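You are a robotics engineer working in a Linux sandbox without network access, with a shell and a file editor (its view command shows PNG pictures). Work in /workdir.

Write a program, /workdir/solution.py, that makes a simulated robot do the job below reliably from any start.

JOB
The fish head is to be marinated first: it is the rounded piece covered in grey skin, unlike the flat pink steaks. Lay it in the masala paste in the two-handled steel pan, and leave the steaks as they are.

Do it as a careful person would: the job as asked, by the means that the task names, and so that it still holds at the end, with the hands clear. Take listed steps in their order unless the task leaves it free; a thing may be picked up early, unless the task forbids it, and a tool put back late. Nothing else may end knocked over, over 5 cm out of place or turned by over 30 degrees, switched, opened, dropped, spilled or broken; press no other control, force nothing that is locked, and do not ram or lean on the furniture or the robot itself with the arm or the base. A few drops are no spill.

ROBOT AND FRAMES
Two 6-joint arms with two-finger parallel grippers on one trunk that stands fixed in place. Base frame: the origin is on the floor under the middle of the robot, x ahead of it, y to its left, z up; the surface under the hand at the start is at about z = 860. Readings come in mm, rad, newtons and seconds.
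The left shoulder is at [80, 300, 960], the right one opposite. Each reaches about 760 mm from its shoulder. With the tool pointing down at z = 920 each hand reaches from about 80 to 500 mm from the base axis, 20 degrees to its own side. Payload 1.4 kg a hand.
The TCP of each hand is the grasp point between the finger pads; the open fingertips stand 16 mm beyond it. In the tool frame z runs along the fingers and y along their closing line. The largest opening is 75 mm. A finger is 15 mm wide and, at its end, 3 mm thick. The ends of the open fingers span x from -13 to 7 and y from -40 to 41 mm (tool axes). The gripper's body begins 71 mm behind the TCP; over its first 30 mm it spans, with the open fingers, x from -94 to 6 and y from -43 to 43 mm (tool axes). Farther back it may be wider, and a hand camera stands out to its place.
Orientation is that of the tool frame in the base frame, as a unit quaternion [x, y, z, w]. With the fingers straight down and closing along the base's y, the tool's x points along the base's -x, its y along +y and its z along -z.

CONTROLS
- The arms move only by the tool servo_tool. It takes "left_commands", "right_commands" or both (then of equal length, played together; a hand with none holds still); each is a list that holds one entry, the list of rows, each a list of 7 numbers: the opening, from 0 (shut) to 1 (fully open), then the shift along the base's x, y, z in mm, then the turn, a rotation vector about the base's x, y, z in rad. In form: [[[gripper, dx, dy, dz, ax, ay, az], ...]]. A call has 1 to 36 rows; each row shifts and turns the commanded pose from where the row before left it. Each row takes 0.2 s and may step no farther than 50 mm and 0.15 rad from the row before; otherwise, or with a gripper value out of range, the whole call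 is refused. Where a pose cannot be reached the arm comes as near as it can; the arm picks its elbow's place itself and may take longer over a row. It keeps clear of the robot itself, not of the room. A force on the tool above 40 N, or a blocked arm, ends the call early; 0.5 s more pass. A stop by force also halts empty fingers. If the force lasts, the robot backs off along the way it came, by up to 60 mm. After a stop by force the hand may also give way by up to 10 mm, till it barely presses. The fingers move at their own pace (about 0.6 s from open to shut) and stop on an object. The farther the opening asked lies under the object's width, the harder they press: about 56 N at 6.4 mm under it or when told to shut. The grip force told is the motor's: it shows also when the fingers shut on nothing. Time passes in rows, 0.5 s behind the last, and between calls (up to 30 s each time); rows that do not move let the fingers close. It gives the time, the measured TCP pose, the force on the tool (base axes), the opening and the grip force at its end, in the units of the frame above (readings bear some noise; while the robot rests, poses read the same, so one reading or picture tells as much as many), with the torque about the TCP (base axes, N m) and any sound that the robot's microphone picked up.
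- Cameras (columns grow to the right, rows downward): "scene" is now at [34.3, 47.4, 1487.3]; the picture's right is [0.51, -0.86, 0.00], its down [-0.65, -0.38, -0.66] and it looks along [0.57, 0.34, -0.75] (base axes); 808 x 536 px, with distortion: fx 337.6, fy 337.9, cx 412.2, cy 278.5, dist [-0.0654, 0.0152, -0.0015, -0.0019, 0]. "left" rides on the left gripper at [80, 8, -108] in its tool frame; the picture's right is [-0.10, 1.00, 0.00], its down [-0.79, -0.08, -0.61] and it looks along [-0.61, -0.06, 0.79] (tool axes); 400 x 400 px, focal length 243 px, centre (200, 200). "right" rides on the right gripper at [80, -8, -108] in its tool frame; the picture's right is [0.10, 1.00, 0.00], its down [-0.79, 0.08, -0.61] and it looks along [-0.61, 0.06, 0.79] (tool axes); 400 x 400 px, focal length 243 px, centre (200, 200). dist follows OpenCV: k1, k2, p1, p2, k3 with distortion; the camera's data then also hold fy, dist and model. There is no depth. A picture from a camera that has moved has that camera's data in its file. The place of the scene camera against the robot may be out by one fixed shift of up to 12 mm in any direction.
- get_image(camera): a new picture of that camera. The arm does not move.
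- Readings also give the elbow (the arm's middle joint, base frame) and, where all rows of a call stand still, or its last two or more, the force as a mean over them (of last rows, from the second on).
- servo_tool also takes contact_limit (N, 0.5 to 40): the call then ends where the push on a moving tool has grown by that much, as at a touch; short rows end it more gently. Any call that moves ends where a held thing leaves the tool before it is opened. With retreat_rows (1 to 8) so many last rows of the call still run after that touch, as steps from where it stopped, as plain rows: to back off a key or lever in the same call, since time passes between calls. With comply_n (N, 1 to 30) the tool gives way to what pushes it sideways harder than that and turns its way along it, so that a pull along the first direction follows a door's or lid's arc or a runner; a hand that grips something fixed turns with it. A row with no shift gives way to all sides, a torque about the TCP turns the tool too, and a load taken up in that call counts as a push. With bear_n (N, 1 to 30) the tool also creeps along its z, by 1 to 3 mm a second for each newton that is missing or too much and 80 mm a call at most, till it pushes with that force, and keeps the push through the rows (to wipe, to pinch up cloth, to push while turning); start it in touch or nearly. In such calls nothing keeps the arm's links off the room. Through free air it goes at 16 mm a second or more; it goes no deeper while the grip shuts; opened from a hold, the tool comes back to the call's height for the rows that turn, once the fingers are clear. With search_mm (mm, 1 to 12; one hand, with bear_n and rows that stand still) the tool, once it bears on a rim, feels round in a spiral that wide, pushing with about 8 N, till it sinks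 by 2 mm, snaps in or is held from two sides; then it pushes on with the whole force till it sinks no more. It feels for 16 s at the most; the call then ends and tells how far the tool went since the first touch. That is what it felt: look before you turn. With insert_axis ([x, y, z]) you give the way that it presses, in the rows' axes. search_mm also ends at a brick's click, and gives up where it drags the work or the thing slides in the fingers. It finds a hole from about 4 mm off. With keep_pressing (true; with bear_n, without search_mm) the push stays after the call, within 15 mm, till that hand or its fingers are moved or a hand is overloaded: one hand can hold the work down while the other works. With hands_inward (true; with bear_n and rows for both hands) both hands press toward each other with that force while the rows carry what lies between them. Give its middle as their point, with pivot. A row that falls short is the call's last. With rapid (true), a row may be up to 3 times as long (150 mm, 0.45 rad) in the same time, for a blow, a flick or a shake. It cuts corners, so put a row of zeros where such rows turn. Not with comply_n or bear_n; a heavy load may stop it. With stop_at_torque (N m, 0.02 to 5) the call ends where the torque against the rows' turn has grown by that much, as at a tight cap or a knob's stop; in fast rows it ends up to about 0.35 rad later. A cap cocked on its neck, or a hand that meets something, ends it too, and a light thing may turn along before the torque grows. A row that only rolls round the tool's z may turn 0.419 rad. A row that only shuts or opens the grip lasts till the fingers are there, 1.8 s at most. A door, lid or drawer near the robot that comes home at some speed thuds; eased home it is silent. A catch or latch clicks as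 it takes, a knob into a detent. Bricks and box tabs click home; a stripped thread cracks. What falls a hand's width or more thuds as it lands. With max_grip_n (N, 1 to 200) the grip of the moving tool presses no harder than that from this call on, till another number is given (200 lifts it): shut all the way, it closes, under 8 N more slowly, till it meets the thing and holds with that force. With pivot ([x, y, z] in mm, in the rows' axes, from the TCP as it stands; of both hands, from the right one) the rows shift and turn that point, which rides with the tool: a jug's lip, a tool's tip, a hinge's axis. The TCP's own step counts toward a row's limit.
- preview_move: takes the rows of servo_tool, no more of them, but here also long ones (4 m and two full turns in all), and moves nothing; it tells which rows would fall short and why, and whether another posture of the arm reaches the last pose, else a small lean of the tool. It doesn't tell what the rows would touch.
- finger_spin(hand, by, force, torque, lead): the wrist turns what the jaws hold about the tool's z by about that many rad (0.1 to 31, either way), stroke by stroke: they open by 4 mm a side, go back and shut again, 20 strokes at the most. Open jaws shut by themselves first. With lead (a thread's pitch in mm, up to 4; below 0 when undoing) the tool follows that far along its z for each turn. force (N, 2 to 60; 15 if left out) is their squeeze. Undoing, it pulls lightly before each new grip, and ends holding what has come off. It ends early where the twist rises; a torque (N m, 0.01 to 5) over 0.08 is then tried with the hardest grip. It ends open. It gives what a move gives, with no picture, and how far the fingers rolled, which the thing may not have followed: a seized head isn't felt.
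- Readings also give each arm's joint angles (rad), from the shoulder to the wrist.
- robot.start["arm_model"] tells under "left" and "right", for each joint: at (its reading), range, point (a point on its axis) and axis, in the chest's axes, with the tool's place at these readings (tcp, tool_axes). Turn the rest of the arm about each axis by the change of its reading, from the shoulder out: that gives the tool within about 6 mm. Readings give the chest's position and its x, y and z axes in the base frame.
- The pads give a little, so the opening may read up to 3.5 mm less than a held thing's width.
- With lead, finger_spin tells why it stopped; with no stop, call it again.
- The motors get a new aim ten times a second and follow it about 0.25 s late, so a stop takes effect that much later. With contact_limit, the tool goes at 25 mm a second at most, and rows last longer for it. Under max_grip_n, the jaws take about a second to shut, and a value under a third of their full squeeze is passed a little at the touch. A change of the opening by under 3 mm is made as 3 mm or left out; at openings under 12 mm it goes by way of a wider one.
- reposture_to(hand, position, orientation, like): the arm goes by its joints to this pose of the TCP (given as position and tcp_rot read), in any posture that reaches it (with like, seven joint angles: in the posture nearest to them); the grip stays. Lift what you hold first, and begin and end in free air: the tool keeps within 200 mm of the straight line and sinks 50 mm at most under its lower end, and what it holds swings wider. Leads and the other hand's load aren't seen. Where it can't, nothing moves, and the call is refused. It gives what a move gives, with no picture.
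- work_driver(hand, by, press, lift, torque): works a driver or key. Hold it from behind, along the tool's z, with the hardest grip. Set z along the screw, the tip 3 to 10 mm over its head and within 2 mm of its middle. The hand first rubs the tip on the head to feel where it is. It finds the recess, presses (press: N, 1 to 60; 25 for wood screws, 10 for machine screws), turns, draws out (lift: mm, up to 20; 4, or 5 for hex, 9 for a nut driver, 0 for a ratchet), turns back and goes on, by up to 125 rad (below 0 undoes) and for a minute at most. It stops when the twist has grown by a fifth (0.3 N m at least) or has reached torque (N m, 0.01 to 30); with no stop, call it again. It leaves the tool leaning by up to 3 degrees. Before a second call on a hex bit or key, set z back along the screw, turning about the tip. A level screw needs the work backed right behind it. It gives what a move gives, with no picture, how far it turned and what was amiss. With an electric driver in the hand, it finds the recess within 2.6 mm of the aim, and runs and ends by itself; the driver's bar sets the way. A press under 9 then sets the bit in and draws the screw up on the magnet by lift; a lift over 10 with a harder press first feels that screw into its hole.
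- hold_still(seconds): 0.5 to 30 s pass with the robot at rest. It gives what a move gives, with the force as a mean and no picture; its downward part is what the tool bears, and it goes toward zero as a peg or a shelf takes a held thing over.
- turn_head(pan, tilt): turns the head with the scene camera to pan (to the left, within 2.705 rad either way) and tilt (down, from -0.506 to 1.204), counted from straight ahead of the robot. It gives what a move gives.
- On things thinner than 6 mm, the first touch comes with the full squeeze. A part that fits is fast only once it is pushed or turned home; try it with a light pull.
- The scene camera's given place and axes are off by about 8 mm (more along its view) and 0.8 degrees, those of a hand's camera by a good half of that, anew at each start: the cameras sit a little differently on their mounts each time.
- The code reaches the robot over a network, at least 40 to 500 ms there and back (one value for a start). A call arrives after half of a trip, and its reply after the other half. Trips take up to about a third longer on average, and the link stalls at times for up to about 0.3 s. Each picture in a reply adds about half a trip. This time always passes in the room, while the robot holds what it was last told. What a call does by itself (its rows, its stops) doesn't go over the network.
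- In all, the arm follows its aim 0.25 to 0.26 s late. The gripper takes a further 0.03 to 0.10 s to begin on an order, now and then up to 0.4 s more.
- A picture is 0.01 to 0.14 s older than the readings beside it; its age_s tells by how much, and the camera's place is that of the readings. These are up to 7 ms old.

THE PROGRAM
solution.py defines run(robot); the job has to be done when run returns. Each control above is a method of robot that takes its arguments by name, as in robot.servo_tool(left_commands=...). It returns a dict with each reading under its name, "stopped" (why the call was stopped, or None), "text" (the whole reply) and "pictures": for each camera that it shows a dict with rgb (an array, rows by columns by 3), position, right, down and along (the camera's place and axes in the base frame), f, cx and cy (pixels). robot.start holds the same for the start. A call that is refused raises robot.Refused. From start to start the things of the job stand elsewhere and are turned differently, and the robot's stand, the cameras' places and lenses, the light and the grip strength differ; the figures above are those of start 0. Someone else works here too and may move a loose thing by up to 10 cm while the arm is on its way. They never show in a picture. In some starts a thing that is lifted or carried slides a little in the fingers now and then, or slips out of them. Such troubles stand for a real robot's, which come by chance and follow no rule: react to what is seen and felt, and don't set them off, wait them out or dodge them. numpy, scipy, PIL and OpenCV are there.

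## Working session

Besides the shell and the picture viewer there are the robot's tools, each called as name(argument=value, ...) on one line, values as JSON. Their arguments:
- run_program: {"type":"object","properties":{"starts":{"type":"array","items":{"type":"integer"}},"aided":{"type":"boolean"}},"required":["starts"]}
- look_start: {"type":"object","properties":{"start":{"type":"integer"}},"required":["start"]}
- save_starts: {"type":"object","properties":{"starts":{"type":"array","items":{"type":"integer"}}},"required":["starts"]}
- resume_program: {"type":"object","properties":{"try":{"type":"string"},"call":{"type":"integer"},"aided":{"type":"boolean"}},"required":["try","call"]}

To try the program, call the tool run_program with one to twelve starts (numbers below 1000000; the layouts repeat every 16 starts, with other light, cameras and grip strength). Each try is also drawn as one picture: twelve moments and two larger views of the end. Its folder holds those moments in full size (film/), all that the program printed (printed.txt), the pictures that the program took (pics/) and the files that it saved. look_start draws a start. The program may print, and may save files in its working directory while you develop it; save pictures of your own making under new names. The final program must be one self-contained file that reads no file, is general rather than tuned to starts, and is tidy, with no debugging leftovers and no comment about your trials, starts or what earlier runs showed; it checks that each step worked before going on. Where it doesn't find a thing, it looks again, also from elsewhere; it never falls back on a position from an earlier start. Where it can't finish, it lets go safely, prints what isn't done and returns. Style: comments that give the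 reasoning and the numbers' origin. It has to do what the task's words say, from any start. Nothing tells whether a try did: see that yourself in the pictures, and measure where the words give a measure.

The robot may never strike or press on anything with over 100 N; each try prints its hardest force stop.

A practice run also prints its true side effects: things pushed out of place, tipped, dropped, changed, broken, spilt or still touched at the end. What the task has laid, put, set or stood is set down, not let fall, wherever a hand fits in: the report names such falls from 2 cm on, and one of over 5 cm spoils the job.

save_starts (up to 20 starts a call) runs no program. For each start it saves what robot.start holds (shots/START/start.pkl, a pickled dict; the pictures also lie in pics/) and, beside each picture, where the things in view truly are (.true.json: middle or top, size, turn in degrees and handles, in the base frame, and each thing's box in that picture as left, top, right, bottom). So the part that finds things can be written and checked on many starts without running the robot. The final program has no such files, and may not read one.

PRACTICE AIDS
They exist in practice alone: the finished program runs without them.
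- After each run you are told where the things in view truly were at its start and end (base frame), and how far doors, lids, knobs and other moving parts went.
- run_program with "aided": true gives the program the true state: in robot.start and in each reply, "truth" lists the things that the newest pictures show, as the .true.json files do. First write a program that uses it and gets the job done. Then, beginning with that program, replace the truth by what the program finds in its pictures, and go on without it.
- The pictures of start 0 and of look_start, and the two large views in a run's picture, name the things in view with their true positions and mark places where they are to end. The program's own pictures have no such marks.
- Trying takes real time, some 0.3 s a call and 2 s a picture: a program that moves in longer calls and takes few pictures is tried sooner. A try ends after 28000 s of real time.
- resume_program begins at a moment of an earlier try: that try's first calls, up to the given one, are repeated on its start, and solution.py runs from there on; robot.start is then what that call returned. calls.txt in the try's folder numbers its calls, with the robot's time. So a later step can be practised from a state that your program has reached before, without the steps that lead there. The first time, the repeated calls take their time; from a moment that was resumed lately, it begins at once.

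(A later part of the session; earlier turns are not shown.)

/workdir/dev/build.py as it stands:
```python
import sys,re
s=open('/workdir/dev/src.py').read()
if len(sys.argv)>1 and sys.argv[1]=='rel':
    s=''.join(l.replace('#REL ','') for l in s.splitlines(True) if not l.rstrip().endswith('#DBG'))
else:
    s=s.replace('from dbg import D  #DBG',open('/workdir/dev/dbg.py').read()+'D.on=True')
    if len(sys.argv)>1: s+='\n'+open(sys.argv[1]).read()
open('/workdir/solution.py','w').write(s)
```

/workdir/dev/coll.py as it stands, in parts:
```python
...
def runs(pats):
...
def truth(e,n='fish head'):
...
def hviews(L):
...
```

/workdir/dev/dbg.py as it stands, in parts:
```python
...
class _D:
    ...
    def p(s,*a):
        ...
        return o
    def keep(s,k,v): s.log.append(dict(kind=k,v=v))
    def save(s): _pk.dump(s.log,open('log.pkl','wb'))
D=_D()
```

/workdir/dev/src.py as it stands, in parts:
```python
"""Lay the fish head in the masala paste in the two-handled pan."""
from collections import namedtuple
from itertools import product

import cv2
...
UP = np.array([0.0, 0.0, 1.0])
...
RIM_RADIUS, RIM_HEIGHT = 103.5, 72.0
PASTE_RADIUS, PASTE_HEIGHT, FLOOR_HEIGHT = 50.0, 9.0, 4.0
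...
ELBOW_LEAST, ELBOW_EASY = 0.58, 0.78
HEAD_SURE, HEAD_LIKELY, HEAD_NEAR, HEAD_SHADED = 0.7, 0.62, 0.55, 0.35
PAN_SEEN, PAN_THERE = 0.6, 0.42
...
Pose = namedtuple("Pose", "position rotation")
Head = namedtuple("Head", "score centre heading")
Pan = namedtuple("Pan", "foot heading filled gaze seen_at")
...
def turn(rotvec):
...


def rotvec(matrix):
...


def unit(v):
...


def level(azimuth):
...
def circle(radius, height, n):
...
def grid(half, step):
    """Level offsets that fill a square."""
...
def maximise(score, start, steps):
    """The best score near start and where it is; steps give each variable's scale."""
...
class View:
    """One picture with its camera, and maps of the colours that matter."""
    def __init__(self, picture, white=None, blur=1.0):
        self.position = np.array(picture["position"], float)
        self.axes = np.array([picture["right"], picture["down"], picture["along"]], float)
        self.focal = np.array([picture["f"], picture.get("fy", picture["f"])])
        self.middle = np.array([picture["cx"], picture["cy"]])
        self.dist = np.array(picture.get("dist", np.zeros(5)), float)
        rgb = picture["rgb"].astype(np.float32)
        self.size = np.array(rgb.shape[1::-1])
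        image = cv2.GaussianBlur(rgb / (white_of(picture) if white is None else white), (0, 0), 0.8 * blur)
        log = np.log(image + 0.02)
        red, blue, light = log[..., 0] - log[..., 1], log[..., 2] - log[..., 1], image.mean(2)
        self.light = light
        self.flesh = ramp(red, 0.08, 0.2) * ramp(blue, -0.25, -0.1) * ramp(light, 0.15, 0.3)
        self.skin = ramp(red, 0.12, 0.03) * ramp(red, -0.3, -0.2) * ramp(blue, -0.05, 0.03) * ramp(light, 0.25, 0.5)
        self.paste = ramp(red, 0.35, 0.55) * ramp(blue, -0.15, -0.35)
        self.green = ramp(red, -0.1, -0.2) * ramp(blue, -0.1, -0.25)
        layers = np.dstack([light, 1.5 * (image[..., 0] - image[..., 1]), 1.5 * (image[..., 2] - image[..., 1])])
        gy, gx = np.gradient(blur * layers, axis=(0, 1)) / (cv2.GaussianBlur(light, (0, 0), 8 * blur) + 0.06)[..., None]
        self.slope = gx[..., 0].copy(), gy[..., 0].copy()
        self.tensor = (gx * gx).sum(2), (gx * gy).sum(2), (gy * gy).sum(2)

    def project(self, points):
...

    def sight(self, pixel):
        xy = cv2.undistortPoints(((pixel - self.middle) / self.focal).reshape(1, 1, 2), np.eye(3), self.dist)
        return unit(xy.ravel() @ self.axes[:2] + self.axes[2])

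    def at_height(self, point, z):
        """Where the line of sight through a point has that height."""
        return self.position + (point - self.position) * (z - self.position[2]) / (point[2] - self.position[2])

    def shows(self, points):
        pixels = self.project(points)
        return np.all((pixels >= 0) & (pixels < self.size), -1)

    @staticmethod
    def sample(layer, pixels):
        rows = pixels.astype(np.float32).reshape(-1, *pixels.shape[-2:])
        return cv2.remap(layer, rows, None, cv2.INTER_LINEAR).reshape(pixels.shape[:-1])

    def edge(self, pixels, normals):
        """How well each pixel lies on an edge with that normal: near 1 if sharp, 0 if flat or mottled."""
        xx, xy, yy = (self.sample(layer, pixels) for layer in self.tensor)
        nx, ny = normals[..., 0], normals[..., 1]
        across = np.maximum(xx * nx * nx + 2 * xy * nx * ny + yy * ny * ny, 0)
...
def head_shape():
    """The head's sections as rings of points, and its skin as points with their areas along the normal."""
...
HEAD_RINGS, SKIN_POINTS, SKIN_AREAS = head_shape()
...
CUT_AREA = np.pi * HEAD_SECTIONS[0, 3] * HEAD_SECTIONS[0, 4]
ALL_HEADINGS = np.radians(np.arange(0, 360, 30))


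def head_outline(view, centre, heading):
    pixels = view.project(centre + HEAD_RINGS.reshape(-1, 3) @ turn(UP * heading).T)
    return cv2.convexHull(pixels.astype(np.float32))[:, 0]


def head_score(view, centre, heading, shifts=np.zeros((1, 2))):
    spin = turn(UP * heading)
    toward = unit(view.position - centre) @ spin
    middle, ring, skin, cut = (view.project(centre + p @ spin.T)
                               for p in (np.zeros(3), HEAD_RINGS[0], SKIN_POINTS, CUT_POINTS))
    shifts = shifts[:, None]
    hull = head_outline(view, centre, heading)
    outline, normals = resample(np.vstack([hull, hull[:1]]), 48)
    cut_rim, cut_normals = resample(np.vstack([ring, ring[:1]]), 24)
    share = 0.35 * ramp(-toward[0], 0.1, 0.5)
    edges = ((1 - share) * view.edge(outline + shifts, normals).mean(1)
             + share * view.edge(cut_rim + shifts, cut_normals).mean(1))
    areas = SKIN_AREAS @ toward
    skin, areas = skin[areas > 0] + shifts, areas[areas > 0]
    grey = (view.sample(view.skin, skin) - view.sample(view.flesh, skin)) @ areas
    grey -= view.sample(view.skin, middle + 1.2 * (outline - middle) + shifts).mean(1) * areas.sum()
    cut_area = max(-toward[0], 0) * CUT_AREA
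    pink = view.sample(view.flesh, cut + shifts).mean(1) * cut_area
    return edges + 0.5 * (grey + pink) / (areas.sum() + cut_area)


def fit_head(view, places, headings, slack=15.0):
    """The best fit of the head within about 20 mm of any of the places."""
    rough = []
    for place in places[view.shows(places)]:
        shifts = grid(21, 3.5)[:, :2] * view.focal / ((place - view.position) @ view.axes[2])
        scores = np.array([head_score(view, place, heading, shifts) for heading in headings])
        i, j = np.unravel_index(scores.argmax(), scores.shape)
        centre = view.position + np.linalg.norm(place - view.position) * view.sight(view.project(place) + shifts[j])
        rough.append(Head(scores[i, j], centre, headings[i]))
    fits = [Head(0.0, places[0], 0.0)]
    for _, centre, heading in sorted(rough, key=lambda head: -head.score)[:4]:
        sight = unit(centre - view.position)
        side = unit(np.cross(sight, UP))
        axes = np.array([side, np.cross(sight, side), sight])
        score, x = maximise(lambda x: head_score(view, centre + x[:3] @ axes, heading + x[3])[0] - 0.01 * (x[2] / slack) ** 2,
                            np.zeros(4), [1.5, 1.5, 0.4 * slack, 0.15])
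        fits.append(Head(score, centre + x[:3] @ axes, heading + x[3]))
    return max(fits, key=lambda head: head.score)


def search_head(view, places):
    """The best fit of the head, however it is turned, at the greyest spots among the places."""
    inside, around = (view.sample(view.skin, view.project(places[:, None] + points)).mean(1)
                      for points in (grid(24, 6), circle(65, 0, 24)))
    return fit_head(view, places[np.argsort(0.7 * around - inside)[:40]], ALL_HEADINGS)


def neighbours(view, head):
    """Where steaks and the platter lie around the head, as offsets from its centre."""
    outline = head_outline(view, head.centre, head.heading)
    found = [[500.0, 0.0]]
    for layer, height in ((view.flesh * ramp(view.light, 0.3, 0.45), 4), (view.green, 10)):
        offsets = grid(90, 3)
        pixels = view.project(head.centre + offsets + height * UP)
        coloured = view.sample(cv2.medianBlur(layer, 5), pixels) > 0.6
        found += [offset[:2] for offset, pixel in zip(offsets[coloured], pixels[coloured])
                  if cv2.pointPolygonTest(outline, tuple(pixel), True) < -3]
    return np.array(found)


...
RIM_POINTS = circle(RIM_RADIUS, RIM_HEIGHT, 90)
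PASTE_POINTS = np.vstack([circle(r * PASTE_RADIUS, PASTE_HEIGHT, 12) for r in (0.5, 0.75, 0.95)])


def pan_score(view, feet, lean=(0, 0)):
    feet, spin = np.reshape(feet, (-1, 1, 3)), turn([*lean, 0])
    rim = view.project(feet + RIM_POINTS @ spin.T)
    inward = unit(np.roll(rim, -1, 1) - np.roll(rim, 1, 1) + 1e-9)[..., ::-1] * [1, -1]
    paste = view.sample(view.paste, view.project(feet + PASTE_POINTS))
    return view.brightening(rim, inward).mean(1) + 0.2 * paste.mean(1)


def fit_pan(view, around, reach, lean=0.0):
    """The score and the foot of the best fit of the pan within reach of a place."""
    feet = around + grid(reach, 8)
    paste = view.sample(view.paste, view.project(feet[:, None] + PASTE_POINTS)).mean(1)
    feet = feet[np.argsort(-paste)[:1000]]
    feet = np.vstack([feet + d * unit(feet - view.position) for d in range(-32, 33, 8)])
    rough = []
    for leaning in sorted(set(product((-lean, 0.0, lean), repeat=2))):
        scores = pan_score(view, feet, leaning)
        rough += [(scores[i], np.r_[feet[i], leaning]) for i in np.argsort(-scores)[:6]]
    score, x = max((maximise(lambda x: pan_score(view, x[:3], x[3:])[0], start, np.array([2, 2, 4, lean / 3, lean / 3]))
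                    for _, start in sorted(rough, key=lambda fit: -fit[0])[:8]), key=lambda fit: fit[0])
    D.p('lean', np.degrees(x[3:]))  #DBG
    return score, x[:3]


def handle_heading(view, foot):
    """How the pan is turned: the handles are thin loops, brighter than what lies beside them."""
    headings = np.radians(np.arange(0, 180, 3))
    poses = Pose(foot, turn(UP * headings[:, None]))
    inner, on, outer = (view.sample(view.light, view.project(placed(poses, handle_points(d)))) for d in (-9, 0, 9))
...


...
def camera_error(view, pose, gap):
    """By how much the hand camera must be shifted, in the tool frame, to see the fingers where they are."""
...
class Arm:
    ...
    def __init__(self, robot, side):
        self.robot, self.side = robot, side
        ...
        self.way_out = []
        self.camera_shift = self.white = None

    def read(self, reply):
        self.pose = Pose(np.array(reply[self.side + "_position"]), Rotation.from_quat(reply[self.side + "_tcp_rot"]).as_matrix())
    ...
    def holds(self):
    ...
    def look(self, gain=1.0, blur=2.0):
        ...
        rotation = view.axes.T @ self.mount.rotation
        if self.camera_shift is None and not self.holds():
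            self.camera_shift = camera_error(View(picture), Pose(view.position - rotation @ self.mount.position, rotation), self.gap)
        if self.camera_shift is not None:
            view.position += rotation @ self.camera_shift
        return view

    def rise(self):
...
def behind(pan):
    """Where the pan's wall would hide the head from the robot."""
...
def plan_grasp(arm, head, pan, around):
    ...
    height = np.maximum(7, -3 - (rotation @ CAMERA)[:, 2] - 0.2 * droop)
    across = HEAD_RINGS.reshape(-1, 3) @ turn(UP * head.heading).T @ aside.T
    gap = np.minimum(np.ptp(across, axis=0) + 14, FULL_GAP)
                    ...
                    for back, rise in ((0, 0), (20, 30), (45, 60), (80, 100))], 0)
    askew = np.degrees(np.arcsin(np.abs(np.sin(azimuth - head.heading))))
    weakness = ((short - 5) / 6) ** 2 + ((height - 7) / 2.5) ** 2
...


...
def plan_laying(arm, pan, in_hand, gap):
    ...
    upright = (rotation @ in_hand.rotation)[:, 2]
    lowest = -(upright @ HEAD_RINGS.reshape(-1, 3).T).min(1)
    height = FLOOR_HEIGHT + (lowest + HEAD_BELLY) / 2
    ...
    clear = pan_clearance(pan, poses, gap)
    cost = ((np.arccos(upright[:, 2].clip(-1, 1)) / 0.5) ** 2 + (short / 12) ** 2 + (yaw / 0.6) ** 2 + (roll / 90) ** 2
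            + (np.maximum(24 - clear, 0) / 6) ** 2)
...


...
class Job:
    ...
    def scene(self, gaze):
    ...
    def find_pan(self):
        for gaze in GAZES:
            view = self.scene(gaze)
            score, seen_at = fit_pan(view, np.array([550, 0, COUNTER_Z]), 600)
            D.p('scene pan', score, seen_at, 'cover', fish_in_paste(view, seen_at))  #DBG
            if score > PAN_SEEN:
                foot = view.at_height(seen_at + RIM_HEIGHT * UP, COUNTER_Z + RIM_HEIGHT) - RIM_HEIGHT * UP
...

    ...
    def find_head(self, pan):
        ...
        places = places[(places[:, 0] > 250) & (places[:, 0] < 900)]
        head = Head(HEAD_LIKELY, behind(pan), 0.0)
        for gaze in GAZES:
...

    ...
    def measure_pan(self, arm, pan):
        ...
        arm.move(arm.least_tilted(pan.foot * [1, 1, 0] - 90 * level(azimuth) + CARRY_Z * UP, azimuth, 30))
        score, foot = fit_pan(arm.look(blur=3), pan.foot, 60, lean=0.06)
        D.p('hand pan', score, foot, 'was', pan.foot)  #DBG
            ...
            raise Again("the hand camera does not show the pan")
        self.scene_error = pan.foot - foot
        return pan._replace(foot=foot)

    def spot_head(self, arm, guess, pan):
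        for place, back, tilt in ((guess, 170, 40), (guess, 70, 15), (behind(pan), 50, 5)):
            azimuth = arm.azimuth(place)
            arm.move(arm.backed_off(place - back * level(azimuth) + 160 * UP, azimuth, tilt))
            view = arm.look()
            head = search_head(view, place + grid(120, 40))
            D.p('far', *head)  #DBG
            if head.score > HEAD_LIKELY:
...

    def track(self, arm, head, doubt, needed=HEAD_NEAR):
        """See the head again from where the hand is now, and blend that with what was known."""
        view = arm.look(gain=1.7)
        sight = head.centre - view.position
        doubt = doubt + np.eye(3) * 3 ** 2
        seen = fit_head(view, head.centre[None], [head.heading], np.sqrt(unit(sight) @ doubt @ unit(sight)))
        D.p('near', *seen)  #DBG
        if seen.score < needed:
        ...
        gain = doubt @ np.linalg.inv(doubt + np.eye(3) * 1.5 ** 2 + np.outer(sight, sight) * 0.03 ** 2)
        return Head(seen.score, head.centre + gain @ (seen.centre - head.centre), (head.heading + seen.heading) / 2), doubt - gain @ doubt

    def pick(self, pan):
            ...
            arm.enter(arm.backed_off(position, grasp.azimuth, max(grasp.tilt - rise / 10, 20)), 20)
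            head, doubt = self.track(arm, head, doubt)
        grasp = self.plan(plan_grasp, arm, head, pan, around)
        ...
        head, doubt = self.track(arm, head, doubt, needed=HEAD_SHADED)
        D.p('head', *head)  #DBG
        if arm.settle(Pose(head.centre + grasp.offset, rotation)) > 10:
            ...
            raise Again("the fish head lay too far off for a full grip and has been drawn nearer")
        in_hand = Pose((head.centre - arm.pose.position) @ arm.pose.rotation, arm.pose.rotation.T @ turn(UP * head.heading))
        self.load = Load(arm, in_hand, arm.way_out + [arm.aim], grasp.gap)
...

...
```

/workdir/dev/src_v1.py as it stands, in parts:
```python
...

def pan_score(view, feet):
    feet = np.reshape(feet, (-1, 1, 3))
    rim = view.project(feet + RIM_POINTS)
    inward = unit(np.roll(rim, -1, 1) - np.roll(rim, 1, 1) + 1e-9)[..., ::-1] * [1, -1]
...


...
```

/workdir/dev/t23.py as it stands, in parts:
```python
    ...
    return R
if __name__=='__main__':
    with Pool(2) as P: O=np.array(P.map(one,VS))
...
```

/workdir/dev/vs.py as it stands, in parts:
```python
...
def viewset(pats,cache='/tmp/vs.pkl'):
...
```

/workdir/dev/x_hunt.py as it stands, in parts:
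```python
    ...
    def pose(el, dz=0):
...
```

```bash
cd /workdir/dev; cp src.py src_v3.py; python - <<'E'
s=open('src.py').read()
def rep(a,b):
    global s
    assert s.count(a)==1,(a,s.count(a)); s=s.replace(a,b)
rep("from collections import namedtuple\n","from collections import namedtuple\nfrom copy import copy\n")
rep('"score centre heading"','"score centre spin"')
rep("""    def sight(self, pixel):""","""    def turned(self, pivot, lean):
        \"\"\"The same picture, with its camera turned about a point by a rotation vector.\"\"\"
        view = copy(self)
        view.position, view.axes = pivot + turn(lean) @ (self.position - pivot), self.axes @ turn(lean).T
        return view

    def sight(self, pixel):""")
rep("""        self.light = light
""","""        self.light, self.clear = light, np.ones_like(light)
""")
rep("""    @staticmethod
    def sample""","""    def hide(self, points):
        \"\"\"Leave out the part of the picture that a thing with these outermost points covers.\"\"\"
        cv2.fillConvexPoly(self.clear, cv2.convexHull(self.project(points).astype(np.int32)), 0)
        for layer in (self.skin, self.flesh, *self.tensor):
            layer *= self.clear

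    @staticmethod
    def sample""")
rep("""ALL_HEADINGS = np.radians(np.arange(0, 360, 30))
""","""ALL_HEADINGS = turn(UP * np.radians(np.arange(0, 360, 30))[:, None])
RESTS = turn([[0, 0, 0], [np.pi, 0, 0], [0, -np.pi / 2, 0]])
""")
rep("""def head_outline(view, centre, heading):
    pixels = view.project(centre + HEAD_RINGS.reshape(-1, 3) @ turn(UP * heading).T)""","""def head_outline(view, centre, spin):
    pixels = view.project(centre + HEAD_RINGS.reshape(-1, 3) @ spin.T)""")
rep("""def head_score(view, centre, heading, shifts=np.zeros((1, 2))):
    spin = turn(UP * heading)
""","""def head_score(view, centre, spin, shifts=np.zeros((1, 2))):
""")
rep("hull = head_outline(view, centre, heading)","hull = head_outline(view, centre, spin)")
rep("""    return edges + 0.5 * (grey + pink) / (areas.sum() + cut_area)
""","""    shown = view.sample(view.clear, skin).mean(1)
    return (edges + 0.5 * (grey + pink) / (areas.sum() + cut_area)) / np.maximum(shown, 0.5)
""")
rep("def fit_head(view, places, headings, slack=15.0):","def fit_head(view, places, spins, slack=15.0):")
rep("head_score(view, place, heading, shifts) for heading in headings]","head_score(view, place, spin, shifts) for spin in spins]")
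rep("centre, headings[i]))","centre, spins[i]))")
rep("""    fits = [Head(0.0, places[0], 0.0)]
    for _, centre, heading in""","""    fits = [Head(0.0, places[0], spins[0])]
    for _, centre, spin in""")
rep("""        score, x = maximise(lambda x: head_score(view, centre + x[:3] @ axes, heading + x[3])[0] - 0.01 * (x[2] / slack) ** 2,
                            np.zeros(4), [1.5, 1.5, 0.4 * slack, 0.15])
        fits.append(Head(score, centre + x[:3] @ axes, heading + x[3]))""","""
        def moved(x):
            return centre + x[:3] @ axes, turn(UP * x[3]) @ spin

        score, x = maximise(lambda x: head_score(view, *moved(x))[0] - 0.01 * (x[2] / slack) ** 2,
                            np.zeros(4), [1.5, 1.5, 0.4 * slack, 0.15])
        fits.append(Head(score, *moved(x)))""")
rep("""    return fit_head(view, places[np.argsort(0.7 * around - inside)[:40]], ALL_HEADINGS)
""","""    places, fits = places[np.argsort(0.7 * around - inside)[:40]], []
    for rest in RESTS:
        fits.append(fit_head(view, places, ALL_HEADINGS @ rest))
        if fits[-1].score > HEAD_SURE:
            break
    return max(fits, key=lambda head: head.score)
""")
rep("head_outline(view, head.centre, head.heading)","head_outline(view, head.centre, head.spin)")
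rep("""def pan_score(view, feet, lean=(0, 0)):
    feet, spin = np.reshape(feet, (-1, 1, 3)), turn([*lean, 0])
    rim = view.project(feet + RIM_POINTS @ spin.T)""","""def pan_score(view, feet):
    feet = np.reshape(feet, (-1, 1, 3))
    rim = view.project(feet + RIM_POINTS)""")
a=s.index("def fit_pan("); b=s.index("def handle_heading")
s=s[:a]+'''def fit_pan(view, around, reach, pivot=None):
    """The score, the foot and the camera's lean for the best fit of the pan within reach of a place."""
    feet = around + grid(reach, 8)
    paste = view.sample(view.paste, view.project(feet[:, None] + PASTE_POINTS)).mean(1)
    feet = feet[np.argsort(-paste)[:1000]]
    feet = np.vstack([feet + d * unit(feet - view.position) for d in range(-32, 33, 8)])

    def score(feet, lean):
        return pan_score(view if pivot is None else view.turned(pivot, [*lean, 0]), feet)

    rough = []
    for lean in grid(0 if pivot is None else 0.17, 0.08)[:, :2]:
        scores = score(feet, lean)
        rough += [(scores[i], np.r_[feet[i], lean]) for i in np.argsort(-scores)[:6]]
    fits = [maximise(lambda x: score(x[:3], x[3:])[0], start, np.array([2, 2, 4, 0.02, 0.02]))
            for _, start in sorted(rough, key=lambda fit: -fit[0])[:8]]
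    best, x = max(fits, key=lambda fit: fit[0])
    D.p('lean', np.degrees(x[3:]))  #DBG
    return best, x[:3], np.r_[x[3:], 0]


'''+s[b:]
rep("""        self.camera_shift = self.white = None
""","""        self.camera_shift = self.white = None
        self.skew = np.zeros(3)
""")
rep("""        if self.camera_shift is None and not self.holds():
            self.camera_shift = camera_error(View(picture), Pose(view.position - rotation @ self.mount.position, rotation), self.gap)
""","""        tool = Pose(view.position - rotation @ self.mount.position, rotation)
        if self.camera_shift is None and not self.holds():
            self.camera_shift = camera_error(View(picture), tool, self.gap)
""")
rep("""            view.position += rotation @ self.camera_shift
        return view
""","""            view.position += rotation @ self.camera_shift
        return view.turned(tool.position, rotation @ self.skew)
""")
rep("across = HEAD_RINGS.reshape(-1, 3) @ turn(UP * head.heading).T @ aside.T","across = HEAD_RINGS[:-1].reshape(-1, 3) @ head.spin.T @ aside.T")
rep("np.abs(np.sin(azimuth - head.heading))))","np.abs(aside @ head.spin[:, 0]).clip(0, 1)))")
rep("lowest = -(upright @ HEAD_RINGS.reshape(-1, 3).T).min(1)","lowest = -(upright @ HEAD_RINGS[:-1].reshape(-1, 3).T).min(1)")
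rep("np.arccos(upright[:, 2].clip(-1, 1))","np.arccos(np.abs(upright[:, 2]).clip(0, 1))")
rep("score, seen_at = fit_pan(view,","score, seen_at, _ = fit_pan(view,")
rep("score, foot = fit_pan(arm.look(blur=3), pan.foot, 60, lean=0.06)","score, foot, lean = fit_pan(arm.look(blur=3), pan.foot, 60, arm.pose.position)")
rep("""        self.scene_error = pan.foot - foot
""","""        self.scene_error = pan.foot - foot
        arm.skew += lean @ arm.pose.rotation
""")
rep("head = Head(HEAD_LIKELY, behind(pan), 0.0)","head = Head(HEAD_LIKELY, behind(pan), None)")
rep("""            view = self.scene(gaze)
            seen = search_head(view, places)
            D.p('scene head', *seen)  #DBG""","""            view = self.scene(gaze)
            view.hide(pan.seen_at + PAN_HULL)
            seen = search_head(view, places)
            D.h('scene head', seen)  #DBG""")
rep("""            head = search_head(view, place + grid(120, 40))
            D.p('far', *head)  #DBG""","""            view.hide(pan.foot + PAN_HULL)
            head = search_head(view, place + grid(120, 40) @ view.axes)
            D.h('far', head)  #DBG""")
rep("""PASTE_POINTS = np""","""PAN_HULL = np.vstack([circle(RIM_RADIUS + 5, RIM_HEIGHT, 36), circle(PASTE_RADIUS, 0, 36)])
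PASTE_POINTS = np""")
rep("def track(self, arm, head, doubt, needed=HEAD_NEAR):","def track(self, arm, pan, head, doubt, needed=HEAD_NEAR):")
rep("""        sight = head.centre - view.position
""","""        view.hide(pan.foot + PAN_HULL)
        sight = head.centre - view.position
""")
rep("""        seen = fit_head(view, head.centre[None], [head.heading], np.sqrt(unit(sight) @ doubt @ unit(sight)))
        D.p('near', *seen)  #DBG""","""        if view.sample(view.clear, view.project(head.centre + SKIN_POINTS @ head.spin.T)).mean() < 0.4:
            D.p('hidden')  #DBG
            return head, doubt
        seen = fit_head(view, head.centre[None], [head.spin], np.sqrt(unit(sight) @ doubt @ unit(sight)))
        D.h('near', seen)  #DBG""")
rep("""        return Head(seen.score, head.centre + gain @ (seen.centre - head.centre), (head.heading + seen.heading) / 2), doubt - gain @ doubt""","""        spin = turn(rotvec(seen.spin @ head.spin.T) / 2) @ head.spin
        return Head(seen.score, head.centre + gain @ (seen.centre - head.centre), spin), doubt - gain @ doubt""")
s=s.replace("self.track(arm, head, doubt","self.track(arm, pan, head, doubt")
rep("D.p('head', *head)","D.h('head', head)")
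rep("arm.pose.rotation.T @ turn(UP * head.heading))","arm.pose.rotation.T @ head.spin)")
open('src.py','w').write(s)
d=open('dbg.py').read()
d=d.replace("    def keep(s","    def h(s,k,h):\n        s.p(k,h.score,h.centre,'spin',_R.from_matrix(h.spin).as_euler('ZYX',degrees=True)); s.log.append(dict(kind='fit',name=k,v=tuple(h),n=sum(e['kind']=='pic' for e in s.log)-1))\n    def keep(s")
open('dbg.py','w').write(d)
E
cat > t28.py <<'E'
# views of dropped heads -> /tmp/dv.pkl
from coll import *
O=[]
for d,L in runs(['016','018']):
    T=open(f'../runs/{d}/log.txt').read().split('\n'); pics=[e for e in L if e['kind']=='pic']
    first=min(int(l.split()[1]) for l in T[[i for i,l in enumerate(T) if l.startswith("DROP")][0]:] if l.startswith(" pic"))
    H0=truth(pics[first+1]); k=0; rs=[]
    if d.endswith('209'): continue
    O.append((d,'scene',pics[first+1]['r']['pictures']['scene'],None,None,H0))
    for v,P,e,last in hviews(L):
        n=[i for i,p in enumerate(pics) if p is e][0]; H=truth(e)
        if n<first+3 or H is None or np.linalg.norm(H-H0)>2 or e['gap']<55 or (d=='018_start213'): continue
        r=np.linalg.norm(H-v.position)
        if any(abs(r-x)<25 for x in rs) or r<170: continue
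        rs.append(r); O.append((d,n,e['r']['pictures'][e['side']],v.white,v.position,H))
pickle.dump(O,open('/tmp/dv.pkl','wb')); print(len(O),[(o[0][:3]+o[0][9:],o[1]) for o in O])
E
python t28.py
```

```text
45 [('016200', 'scene'), ('016200', 16), ('016200', 18), ('016201', 'scene'), ('016201', 16), ('016201', 18), ('016201', 19), ('016202', 'scene'), ('016202', 15), ('016202', 17), ('016202', 19), ('016202', 20), ('016203', 'scene'), ('016203', 16), ('016203', 18), ('016203', 19), ('016203', 23), ('016206', 'scene'), ('016206', 16), ('016206', 18), ('016206', 19), ('016213', 'scene'), ('016213', 16), ('016213', 18), ('016213', 19), ('016213', 23), ('016214', 'scene'), ('016214', 16), ('016214', 18), ('016214', 19), ('018201', 'scene'), ('018201', 16), ('018201', 18), ('018203', 'scene'), ('018203', 16), ('018203', 18), ('018203', 19), ('018213', 'scene'), ('018215', 'scene'), ('018215', 16), ('018215', 18), ('018215', 19), ('018216', 'scene'), ('018216', 16), ('018216', 18)]
```

```bash
cd /workdir/dev; cat > t29.py <<'E'
from vs import *
import src
from multiprocessing import Pool
np.set_printoptions(suppress=True,linewidth=200,precision=1)
DV=pickle.load(open('/tmp/dv.pkl','rb'))
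DV=[o for o in DV if not (o[0].endswith('201') and o[1] in(18,19))]
DV+=[(o[0],'k%d'%o[1],*o[2:]) for o in viewset([])[::9]]
def mkv(o):
    if o[1]=='scene': return View(o[2])
    v=View(o[2],o[3]/(1.7 if o[1] in('k2','k3') else 1),1.5); v.position=o[4]; return v
VW=[mkv(o) for o in DV]
def setshape(S):
    src.HEAD_SECTIONS=S; src.HEAD_RINGS,src.SKIN_POINTS,src.SKIN_AREAS=src.head_shape()
def refine(v,c,R,r0,w=0.02):
    s=unit(c-v.position); a=unit(np.cross(s,UP)); A=np.array([a,np.cross(s,a),s])
    f=lambda x:(c+x[:3]@A,turn(x[3:])@R)
    def sc(x):
        cc,RR=f(x); return src.head_score(v,cc,RR)[0]-w*((np.linalg.norm(cc-v.position)/r0-0.975)/0.03)**2
    s,x=maximise(sc,np.zeros(6),np.array([1.5,1.5,5,.15,.15,.15])); return (s,*f(x))
def init(a):
    i,S=a; setshape(S); v=VW[i]; H=DV[i][5]; r0=np.linalg.norm(H-v.position)
    P=H+(grid(40,40)@v.axes if DV[i][1]=='scene' else np.array([[0,0,0],[0,0,25.]]))
    F=[src.fit_head(v,P,ALL_HEADINGS@R,5) for R in RESTS]
    G=[refine(v,f.centre,f.spin,r0) for f in F]
    return max(G,key=lambda g:g[0])
def again(a):
    i,S,g=a; setshape(S); return refine(VW[i],g[1],g[2],np.linalg.norm(DV[i][5]-VW[i].position))
def draw(G,S,name='m'):
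    setshape(S); tiles=[]
    for o,v,g in zip(DV,VW,G):
        H=g[1]; k=v.focal[0]/np.linalg.norm(H-v.position); w=110*k; c=v.project(H); s=190/w
        M=np.array([[s,0,95-s*c[0]],[0,s,95-s*c[1]]]); im=cv2.warpAffine(o[2]['rgb'],M,(190,190),flags=cv2.INTER_CUBIC); im=np.clip(im*(200/np.percentile(im,97)),0,255).astype(np.uint8)
        cv2.polylines(im,[((src.head_outline(v,H,g[2])-c)*s+95).round().astype(np.int32)],True,(0,255,0),1)
        if o[1]!='scene': im=im[::-1,::-1]
        im=im[...,::-1].copy(); e=Rotation.from_matrix(g[2]).as_euler('ZYX',degrees=True)
        cv2.putText(im,f'{o[0][1:3]}/{o[0][9:]}:{o[1]} {g[0]:.2f}',(2,12),0,0.42,(0,255,255),1); cv2.putText(im,'%.0f %.0f %.0f'%tuple(e),(2,185),0,0.42,(0,255,255),1); tiles.append(im)
    N=10
    while len(tiles)%N: tiles.append(tiles[0]*0)
    cv2.imwrite(f'../view/{name}.png',np.vstack([np.hstack(tiles[i:i+N]) for i in range(0,len(tiles),N)]))
if __name__=='__main__':
    S=np.array([[-22, 0.5, 0, 18.5, 17, 0.0], [-1, 2, 1, 26, 17, 0.3],[14, 3.5, 1, 18, 13, 0.3], [30, 5, -4, 6, 6, 0.0],[46, 6, -10, 1.5, 1.5, 0.0]])
    with Pool(2) as P: G=P.map(init,[(i,S) for i in range(len(DV))])
    pickle.dump((G,S),open('/tmp/g0.pkl','wb')); draw(G,S)
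E
time python t29.py
```

```text
/workdir/dev/t29.py:32: RuntimeWarning: divide by zero encountered in scalar divide
  M=np.array([[s,0,95-s*c[0]],[0,s,95-s*c[1]]]); im=cv2.warpAffine(o[2]['rgb'],M,(190,190),flags=cv2.INTER_CUBIC); im=np.clip(im*(200/np.percentile(im,97)),0,255).astype(np.uint8)
/workdir/dev/t29.py:32: RuntimeWarning: invalid value encountered in multiply
  M=np.array([[s,0,95-s*c[0]],[0,s,95-s*c[1]]]); im=cv2.warpAffine(o[2]['rgb'],M,(190,190),flags=cv2.INTER_CUBIC); im=np.clip(im*(200/np.percentile(im,97)),0,255).astype(np.uint8)
/workdir/dev/t29.py:32: RuntimeWarning: invalid value encountered in cast
  M=np.array([[s,0,95-s*c[0]],[0,s,95-s*c[1]]]); im=cv2.warpAffine(o[2]['rgb'],M,(190,190),flags=cv2.INTER_CUBIC); im=np.clip(im*(200/np.percentile(im,97)),0,255).astype(np.uint8)

real	1m0.713s
user	1m46.814s
sys	0m3.622s
```

View /workdir/view/m.png

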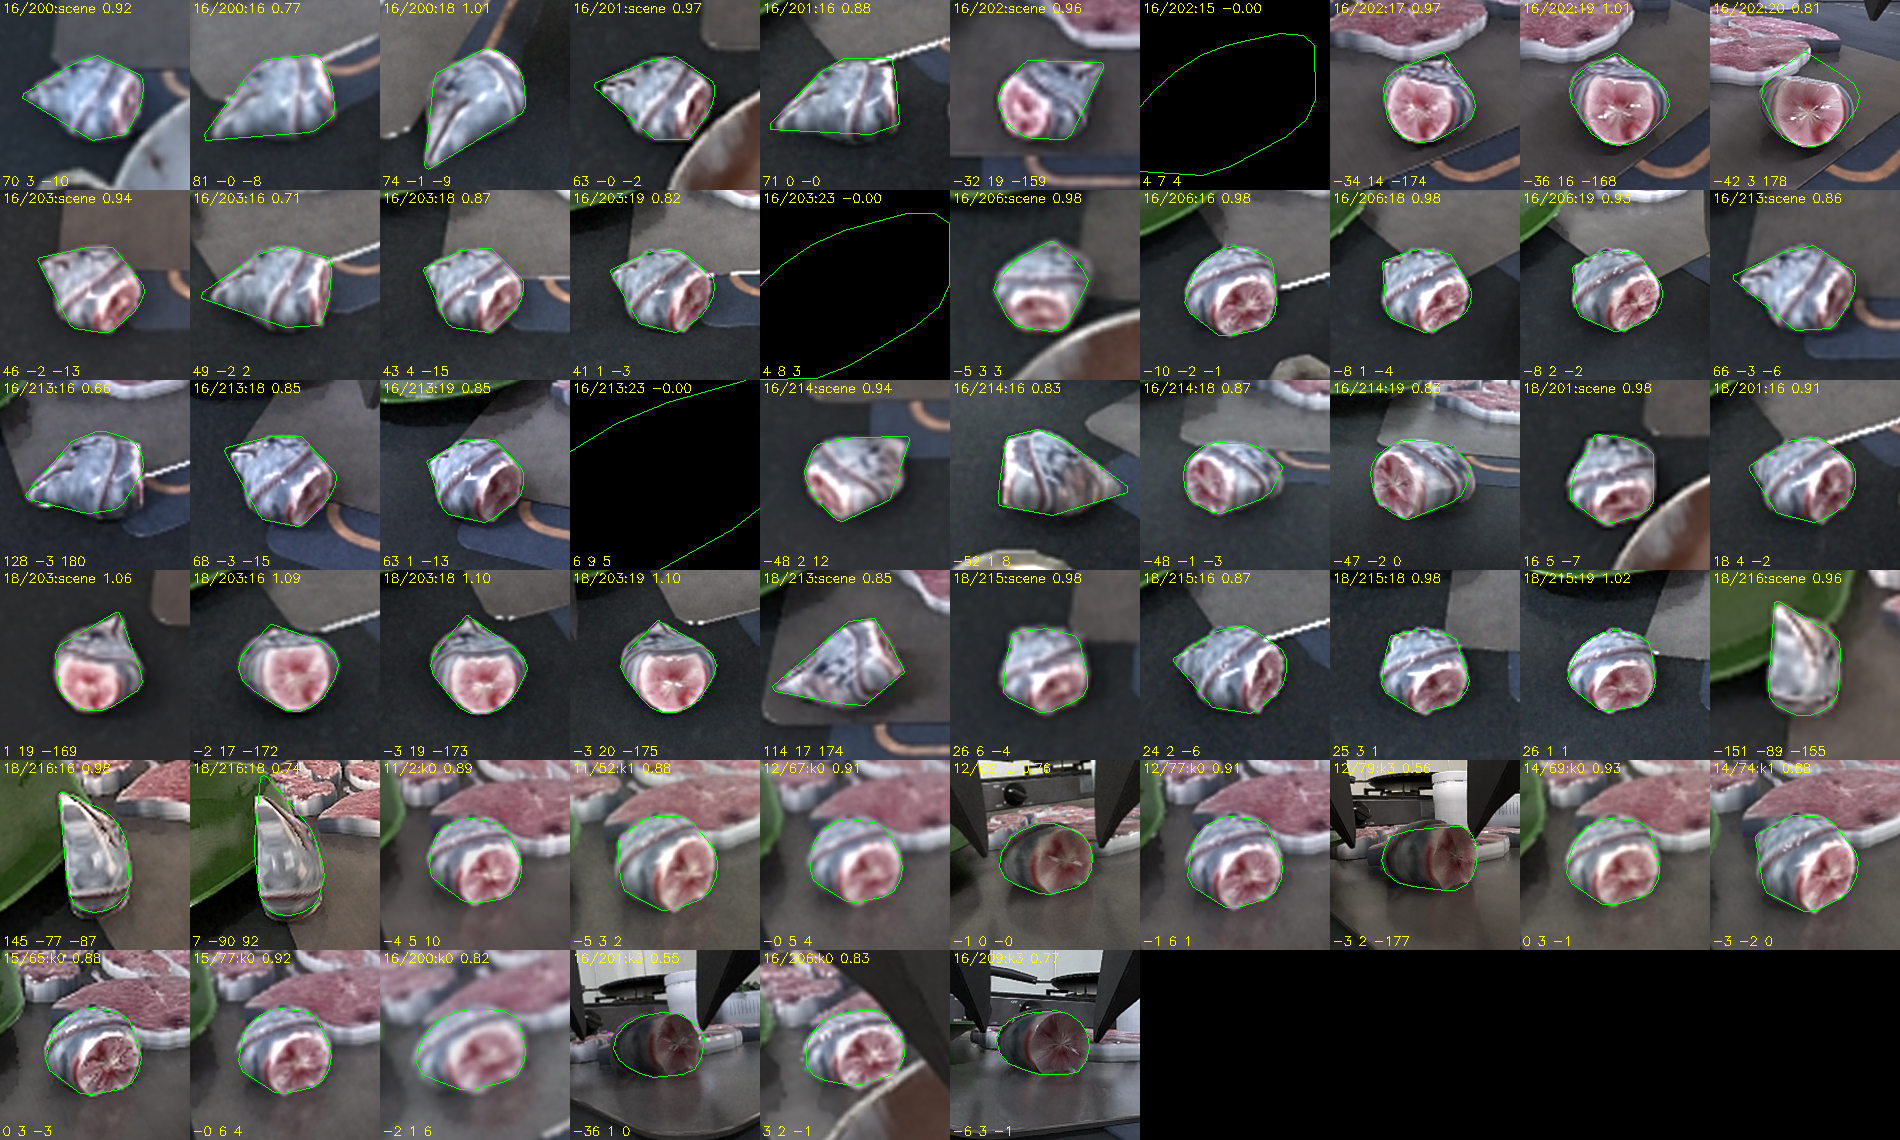

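```bash
cd /workdir/dev; cat > t30.py <<'E'
from t29 import *
G,S=pickle.load(open('/tmp/g0.pkl','rb'))
I=[i for i,g in enumerate(G) if g[0]>0.3 and (DV[i][0],DV[i][1]) not in(('016_start213',16),('012_start79','k3'),('016_start201','k3'))]
free=[(2,1),(2,2),(2,3),(2,4),(3,0),(3,1),(3,2),(3,3),(3,4),(4,0),(4,1),(4,2)]
def mk(x):
    T=S.copy()
    for (a,b),v in zip(free,x): T[a,b]+=v
    return T
def tot(x):
    setshape(mk(x)); return np.mean([src.head_score(VW[i],G[i][1],G[i][2])[0] for i in I])
with Pool(2) as P:
    for it in range(3):
        s,x=maximise(tot,np.zeros(len(free)),np.full(len(free),2.0)); S=mk(x); print(s,S[2:].round(1).tolist())
        R=P.map(again,[(i,S,G[i]) for i in I])
        for i,r in zip(I,R): G[i]=r
pickle.dump((G,S),open('/tmp/g1.pkl','wb'))
print(np.array([Rotation.from_matrix(G[i][2]).as_euler('ZYX',degrees=True)[1:] for i in I if G[i][2][2,2]<-.5]).T)
print(np.array([G[i][2][2] for i in I if abs(G[i][2][2,2])<.5]))
E
time python t30.py
```

```text
0.9255586300334897 [[14.0, 3.4, 0.1, 21.3, 13.4, 0.3], [34.2, 3.9, -4.3, 6.8, 5.5, 0.0], [42.8, 5.4, -10.5, 1.5, 1.5, 0.0]]
0.9326128848092233 [[14.0, 3.4, 0.1, 21.3, 13.4, 0.3], [34.2, 3.9, -4.3, 6.8, 5.5, 0.0], [42.8, 5.4, -10.5, 1.5, 1.5, 0.0]]
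0.9334651698174201 [[14.0, 3.4, 0.1, 21.3, 13.4, 0.3], [34.2, 3.9, -4.3, 6.8, 5.5, 0.0], [42.8, 5.4, -10.5, 1.5, 1.5, 0.0]]
[[  19.5   14.1   16.2    2.8   18.6   16.5   18.7   18.7   18.1]
 [-159.7 -174.1 -168.3  178.1 -170.6 -171.9 -172.5 -170.  -179. ]]
[[ 1.   0.   0. ]
 [ 1.  -0.1  0.1]
 [ 1.   0.   0. ]]
real	0m55.940s
user	1m4.566s
sys	0m2.856s
```

```bash
cd /workdir/dev; python - <<'E'
s=open('src.py').read()
def rep(a,b):
    global s
    assert s.count(a)==1,(a,s.count(a)); s=s.replace(a,b)
rep("""[-1, 2, 1, 26, 17, 0.3],
                          [14, 3.5, 1, 18, 13, 0.3], [34, 6, -4, 2, 3, 0.0]])""","""[-1, 2, 1, 26, 17, 0.3], [14, 3.5, 0, 21, 13.5, 0.3],
                          [34, 4, -4.5, 7, 5.5, 0.0], [43, 5.5, -10.5, 1.5, 1.5, 0.0]])""")
rep("RESTS = turn([[0, 0, 0], [np.pi, 0, 0], [0, -np.pi / 2, 0]])",'OTHER_RESTS = Rotation.from_euler("YX", [[18, 188], [-90, 0]], degrees=True).as_matrix()')
rep("""    places, fits = places[np.argsort(0.7 * around - inside)[:40]], []
    for rest in RESTS:
        fits.append(fit_head(view, places, ALL_HEADINGS @ rest))
        if fits[-1].score > HEAD_SURE:
            break
    return max(fits, key=lambda head: head.score)
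""","""    places = places[np.argsort(0.7 * around - inside)[:40]]
    flat = fit_head(view, places, ALL_HEADINGS)
    if flat.score > HEAD_SURE:
        return flat
    tumbled = fit_head(view, places, np.vstack([ALL_HEADINGS @ rest for rest in OTHER_RESTS]))
    return tumbled if tumbled.score > flat.score + 0.05 else flat
""")
rep("= 0.7, 0.62, 0.55, 0.35","= 0.78, 0.66, 0.55, 0.35")
rep("""        for place, back, tilt in ((guess, 170, 40), (guess, 70, 15), (behind(pan), 50, 5)):""","""        for place, back, rise, tilt in ((guess, 170, 160, 40), (guess, 40, 140, 18), (behind(pan), 20, 140, 18)):""")
rep("level(azimuth) + 160 * UP, azimuth, tilt))","level(azimuth) + rise * UP, azimuth, tilt))")
open('src.py','w').write(s)
E
cat > t31.py <<'E'
from vs import *
import src_v3 as old
from multiprocessing import Pool
import time
np.set_printoptions(suppress=True,linewidth=200,precision=1)
VS=viewset([])
def one(o):
    R=[]; H=o[5]
    for M in (old,sys.modules['src']):
        v=M.View(o[2],o[3]/(1 if o[1]==0 else 1.7),2); v.position=o[4]; s=unit(H-v.position); side=unit(np.cross(s,UP)); A=np.array([side,np.cross(s,side),s])
        P=H[None]+[0,0,10]
        if M is old: f=M.fit_head(v,P,np.radians([-10,10]),8); hd=np.degrees(f.heading)
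        else: f=M.fit_head(v,P,turn(UP*np.radians([[-10],[10]])),8); hd=np.degrees(np.arctan2(f.spin[1,0],f.spin[0,0]))
        R.append([f.score*100,hd,*(A@(f.centre-H))])
    return o[1],R
if __name__=='__main__':
    with Pool(2) as P: O=P.map(one,VS)
    for k in range(4):
        R=np.array([r for kk,r in O if kk==k]); print('kind',k,len(R),'min',R[:,:,0].min(0),'old',R[:,0].mean(0),'new',R[:,1].mean(0),'sd old',R[:,0].std(0),'new',R[:,1].std(0))
E
time python t31.py; python build.py x_drop.py
```

```text
kind 0 46 min [79.5 79. ] old [ 89.5   0.3   0.9 -10.5  -7.9] new [ 91.2  -0.6   1.2 -10.4  -6.7] sd old [ 4.4  3.6  8.4 10.7  2.7] new [ 5.6  4.8  8.6 10.8  2.7]
kind 1 22 min [77.  78.1] old [84.8 -0.5 -0.2 -8.1 -7.6] new [85.4 -2.7  0.4 -8.  -5.7] sd old [ 3.7  2.5  4.  10.4  3.5] new [ 3.5  1.8  4.1 10.4  2.9]
kind 2 28 min [74.3 74.2] old [84.3  1.3  1.5 -9.  -4.5] new [84.3 -0.5  2.  -9.1 -3.6] sd old [4.6 4.6 3.2 7.4 2.8] new [4.3 4.3 2.9 7.4 3. ]
kind 3 30 min [58.4 51.6] old [68.7 -4.2  2.2 -7.6  3.6] new [67.  -7.2  2.6 -7.8  3.5] sd old [5.9 4.8 3.  6.2 2.9] new [7.8 7.3 3.3 6.5 3.5]
real	0m21.123s
user	0m38.087s
sys	0m2.043s
```

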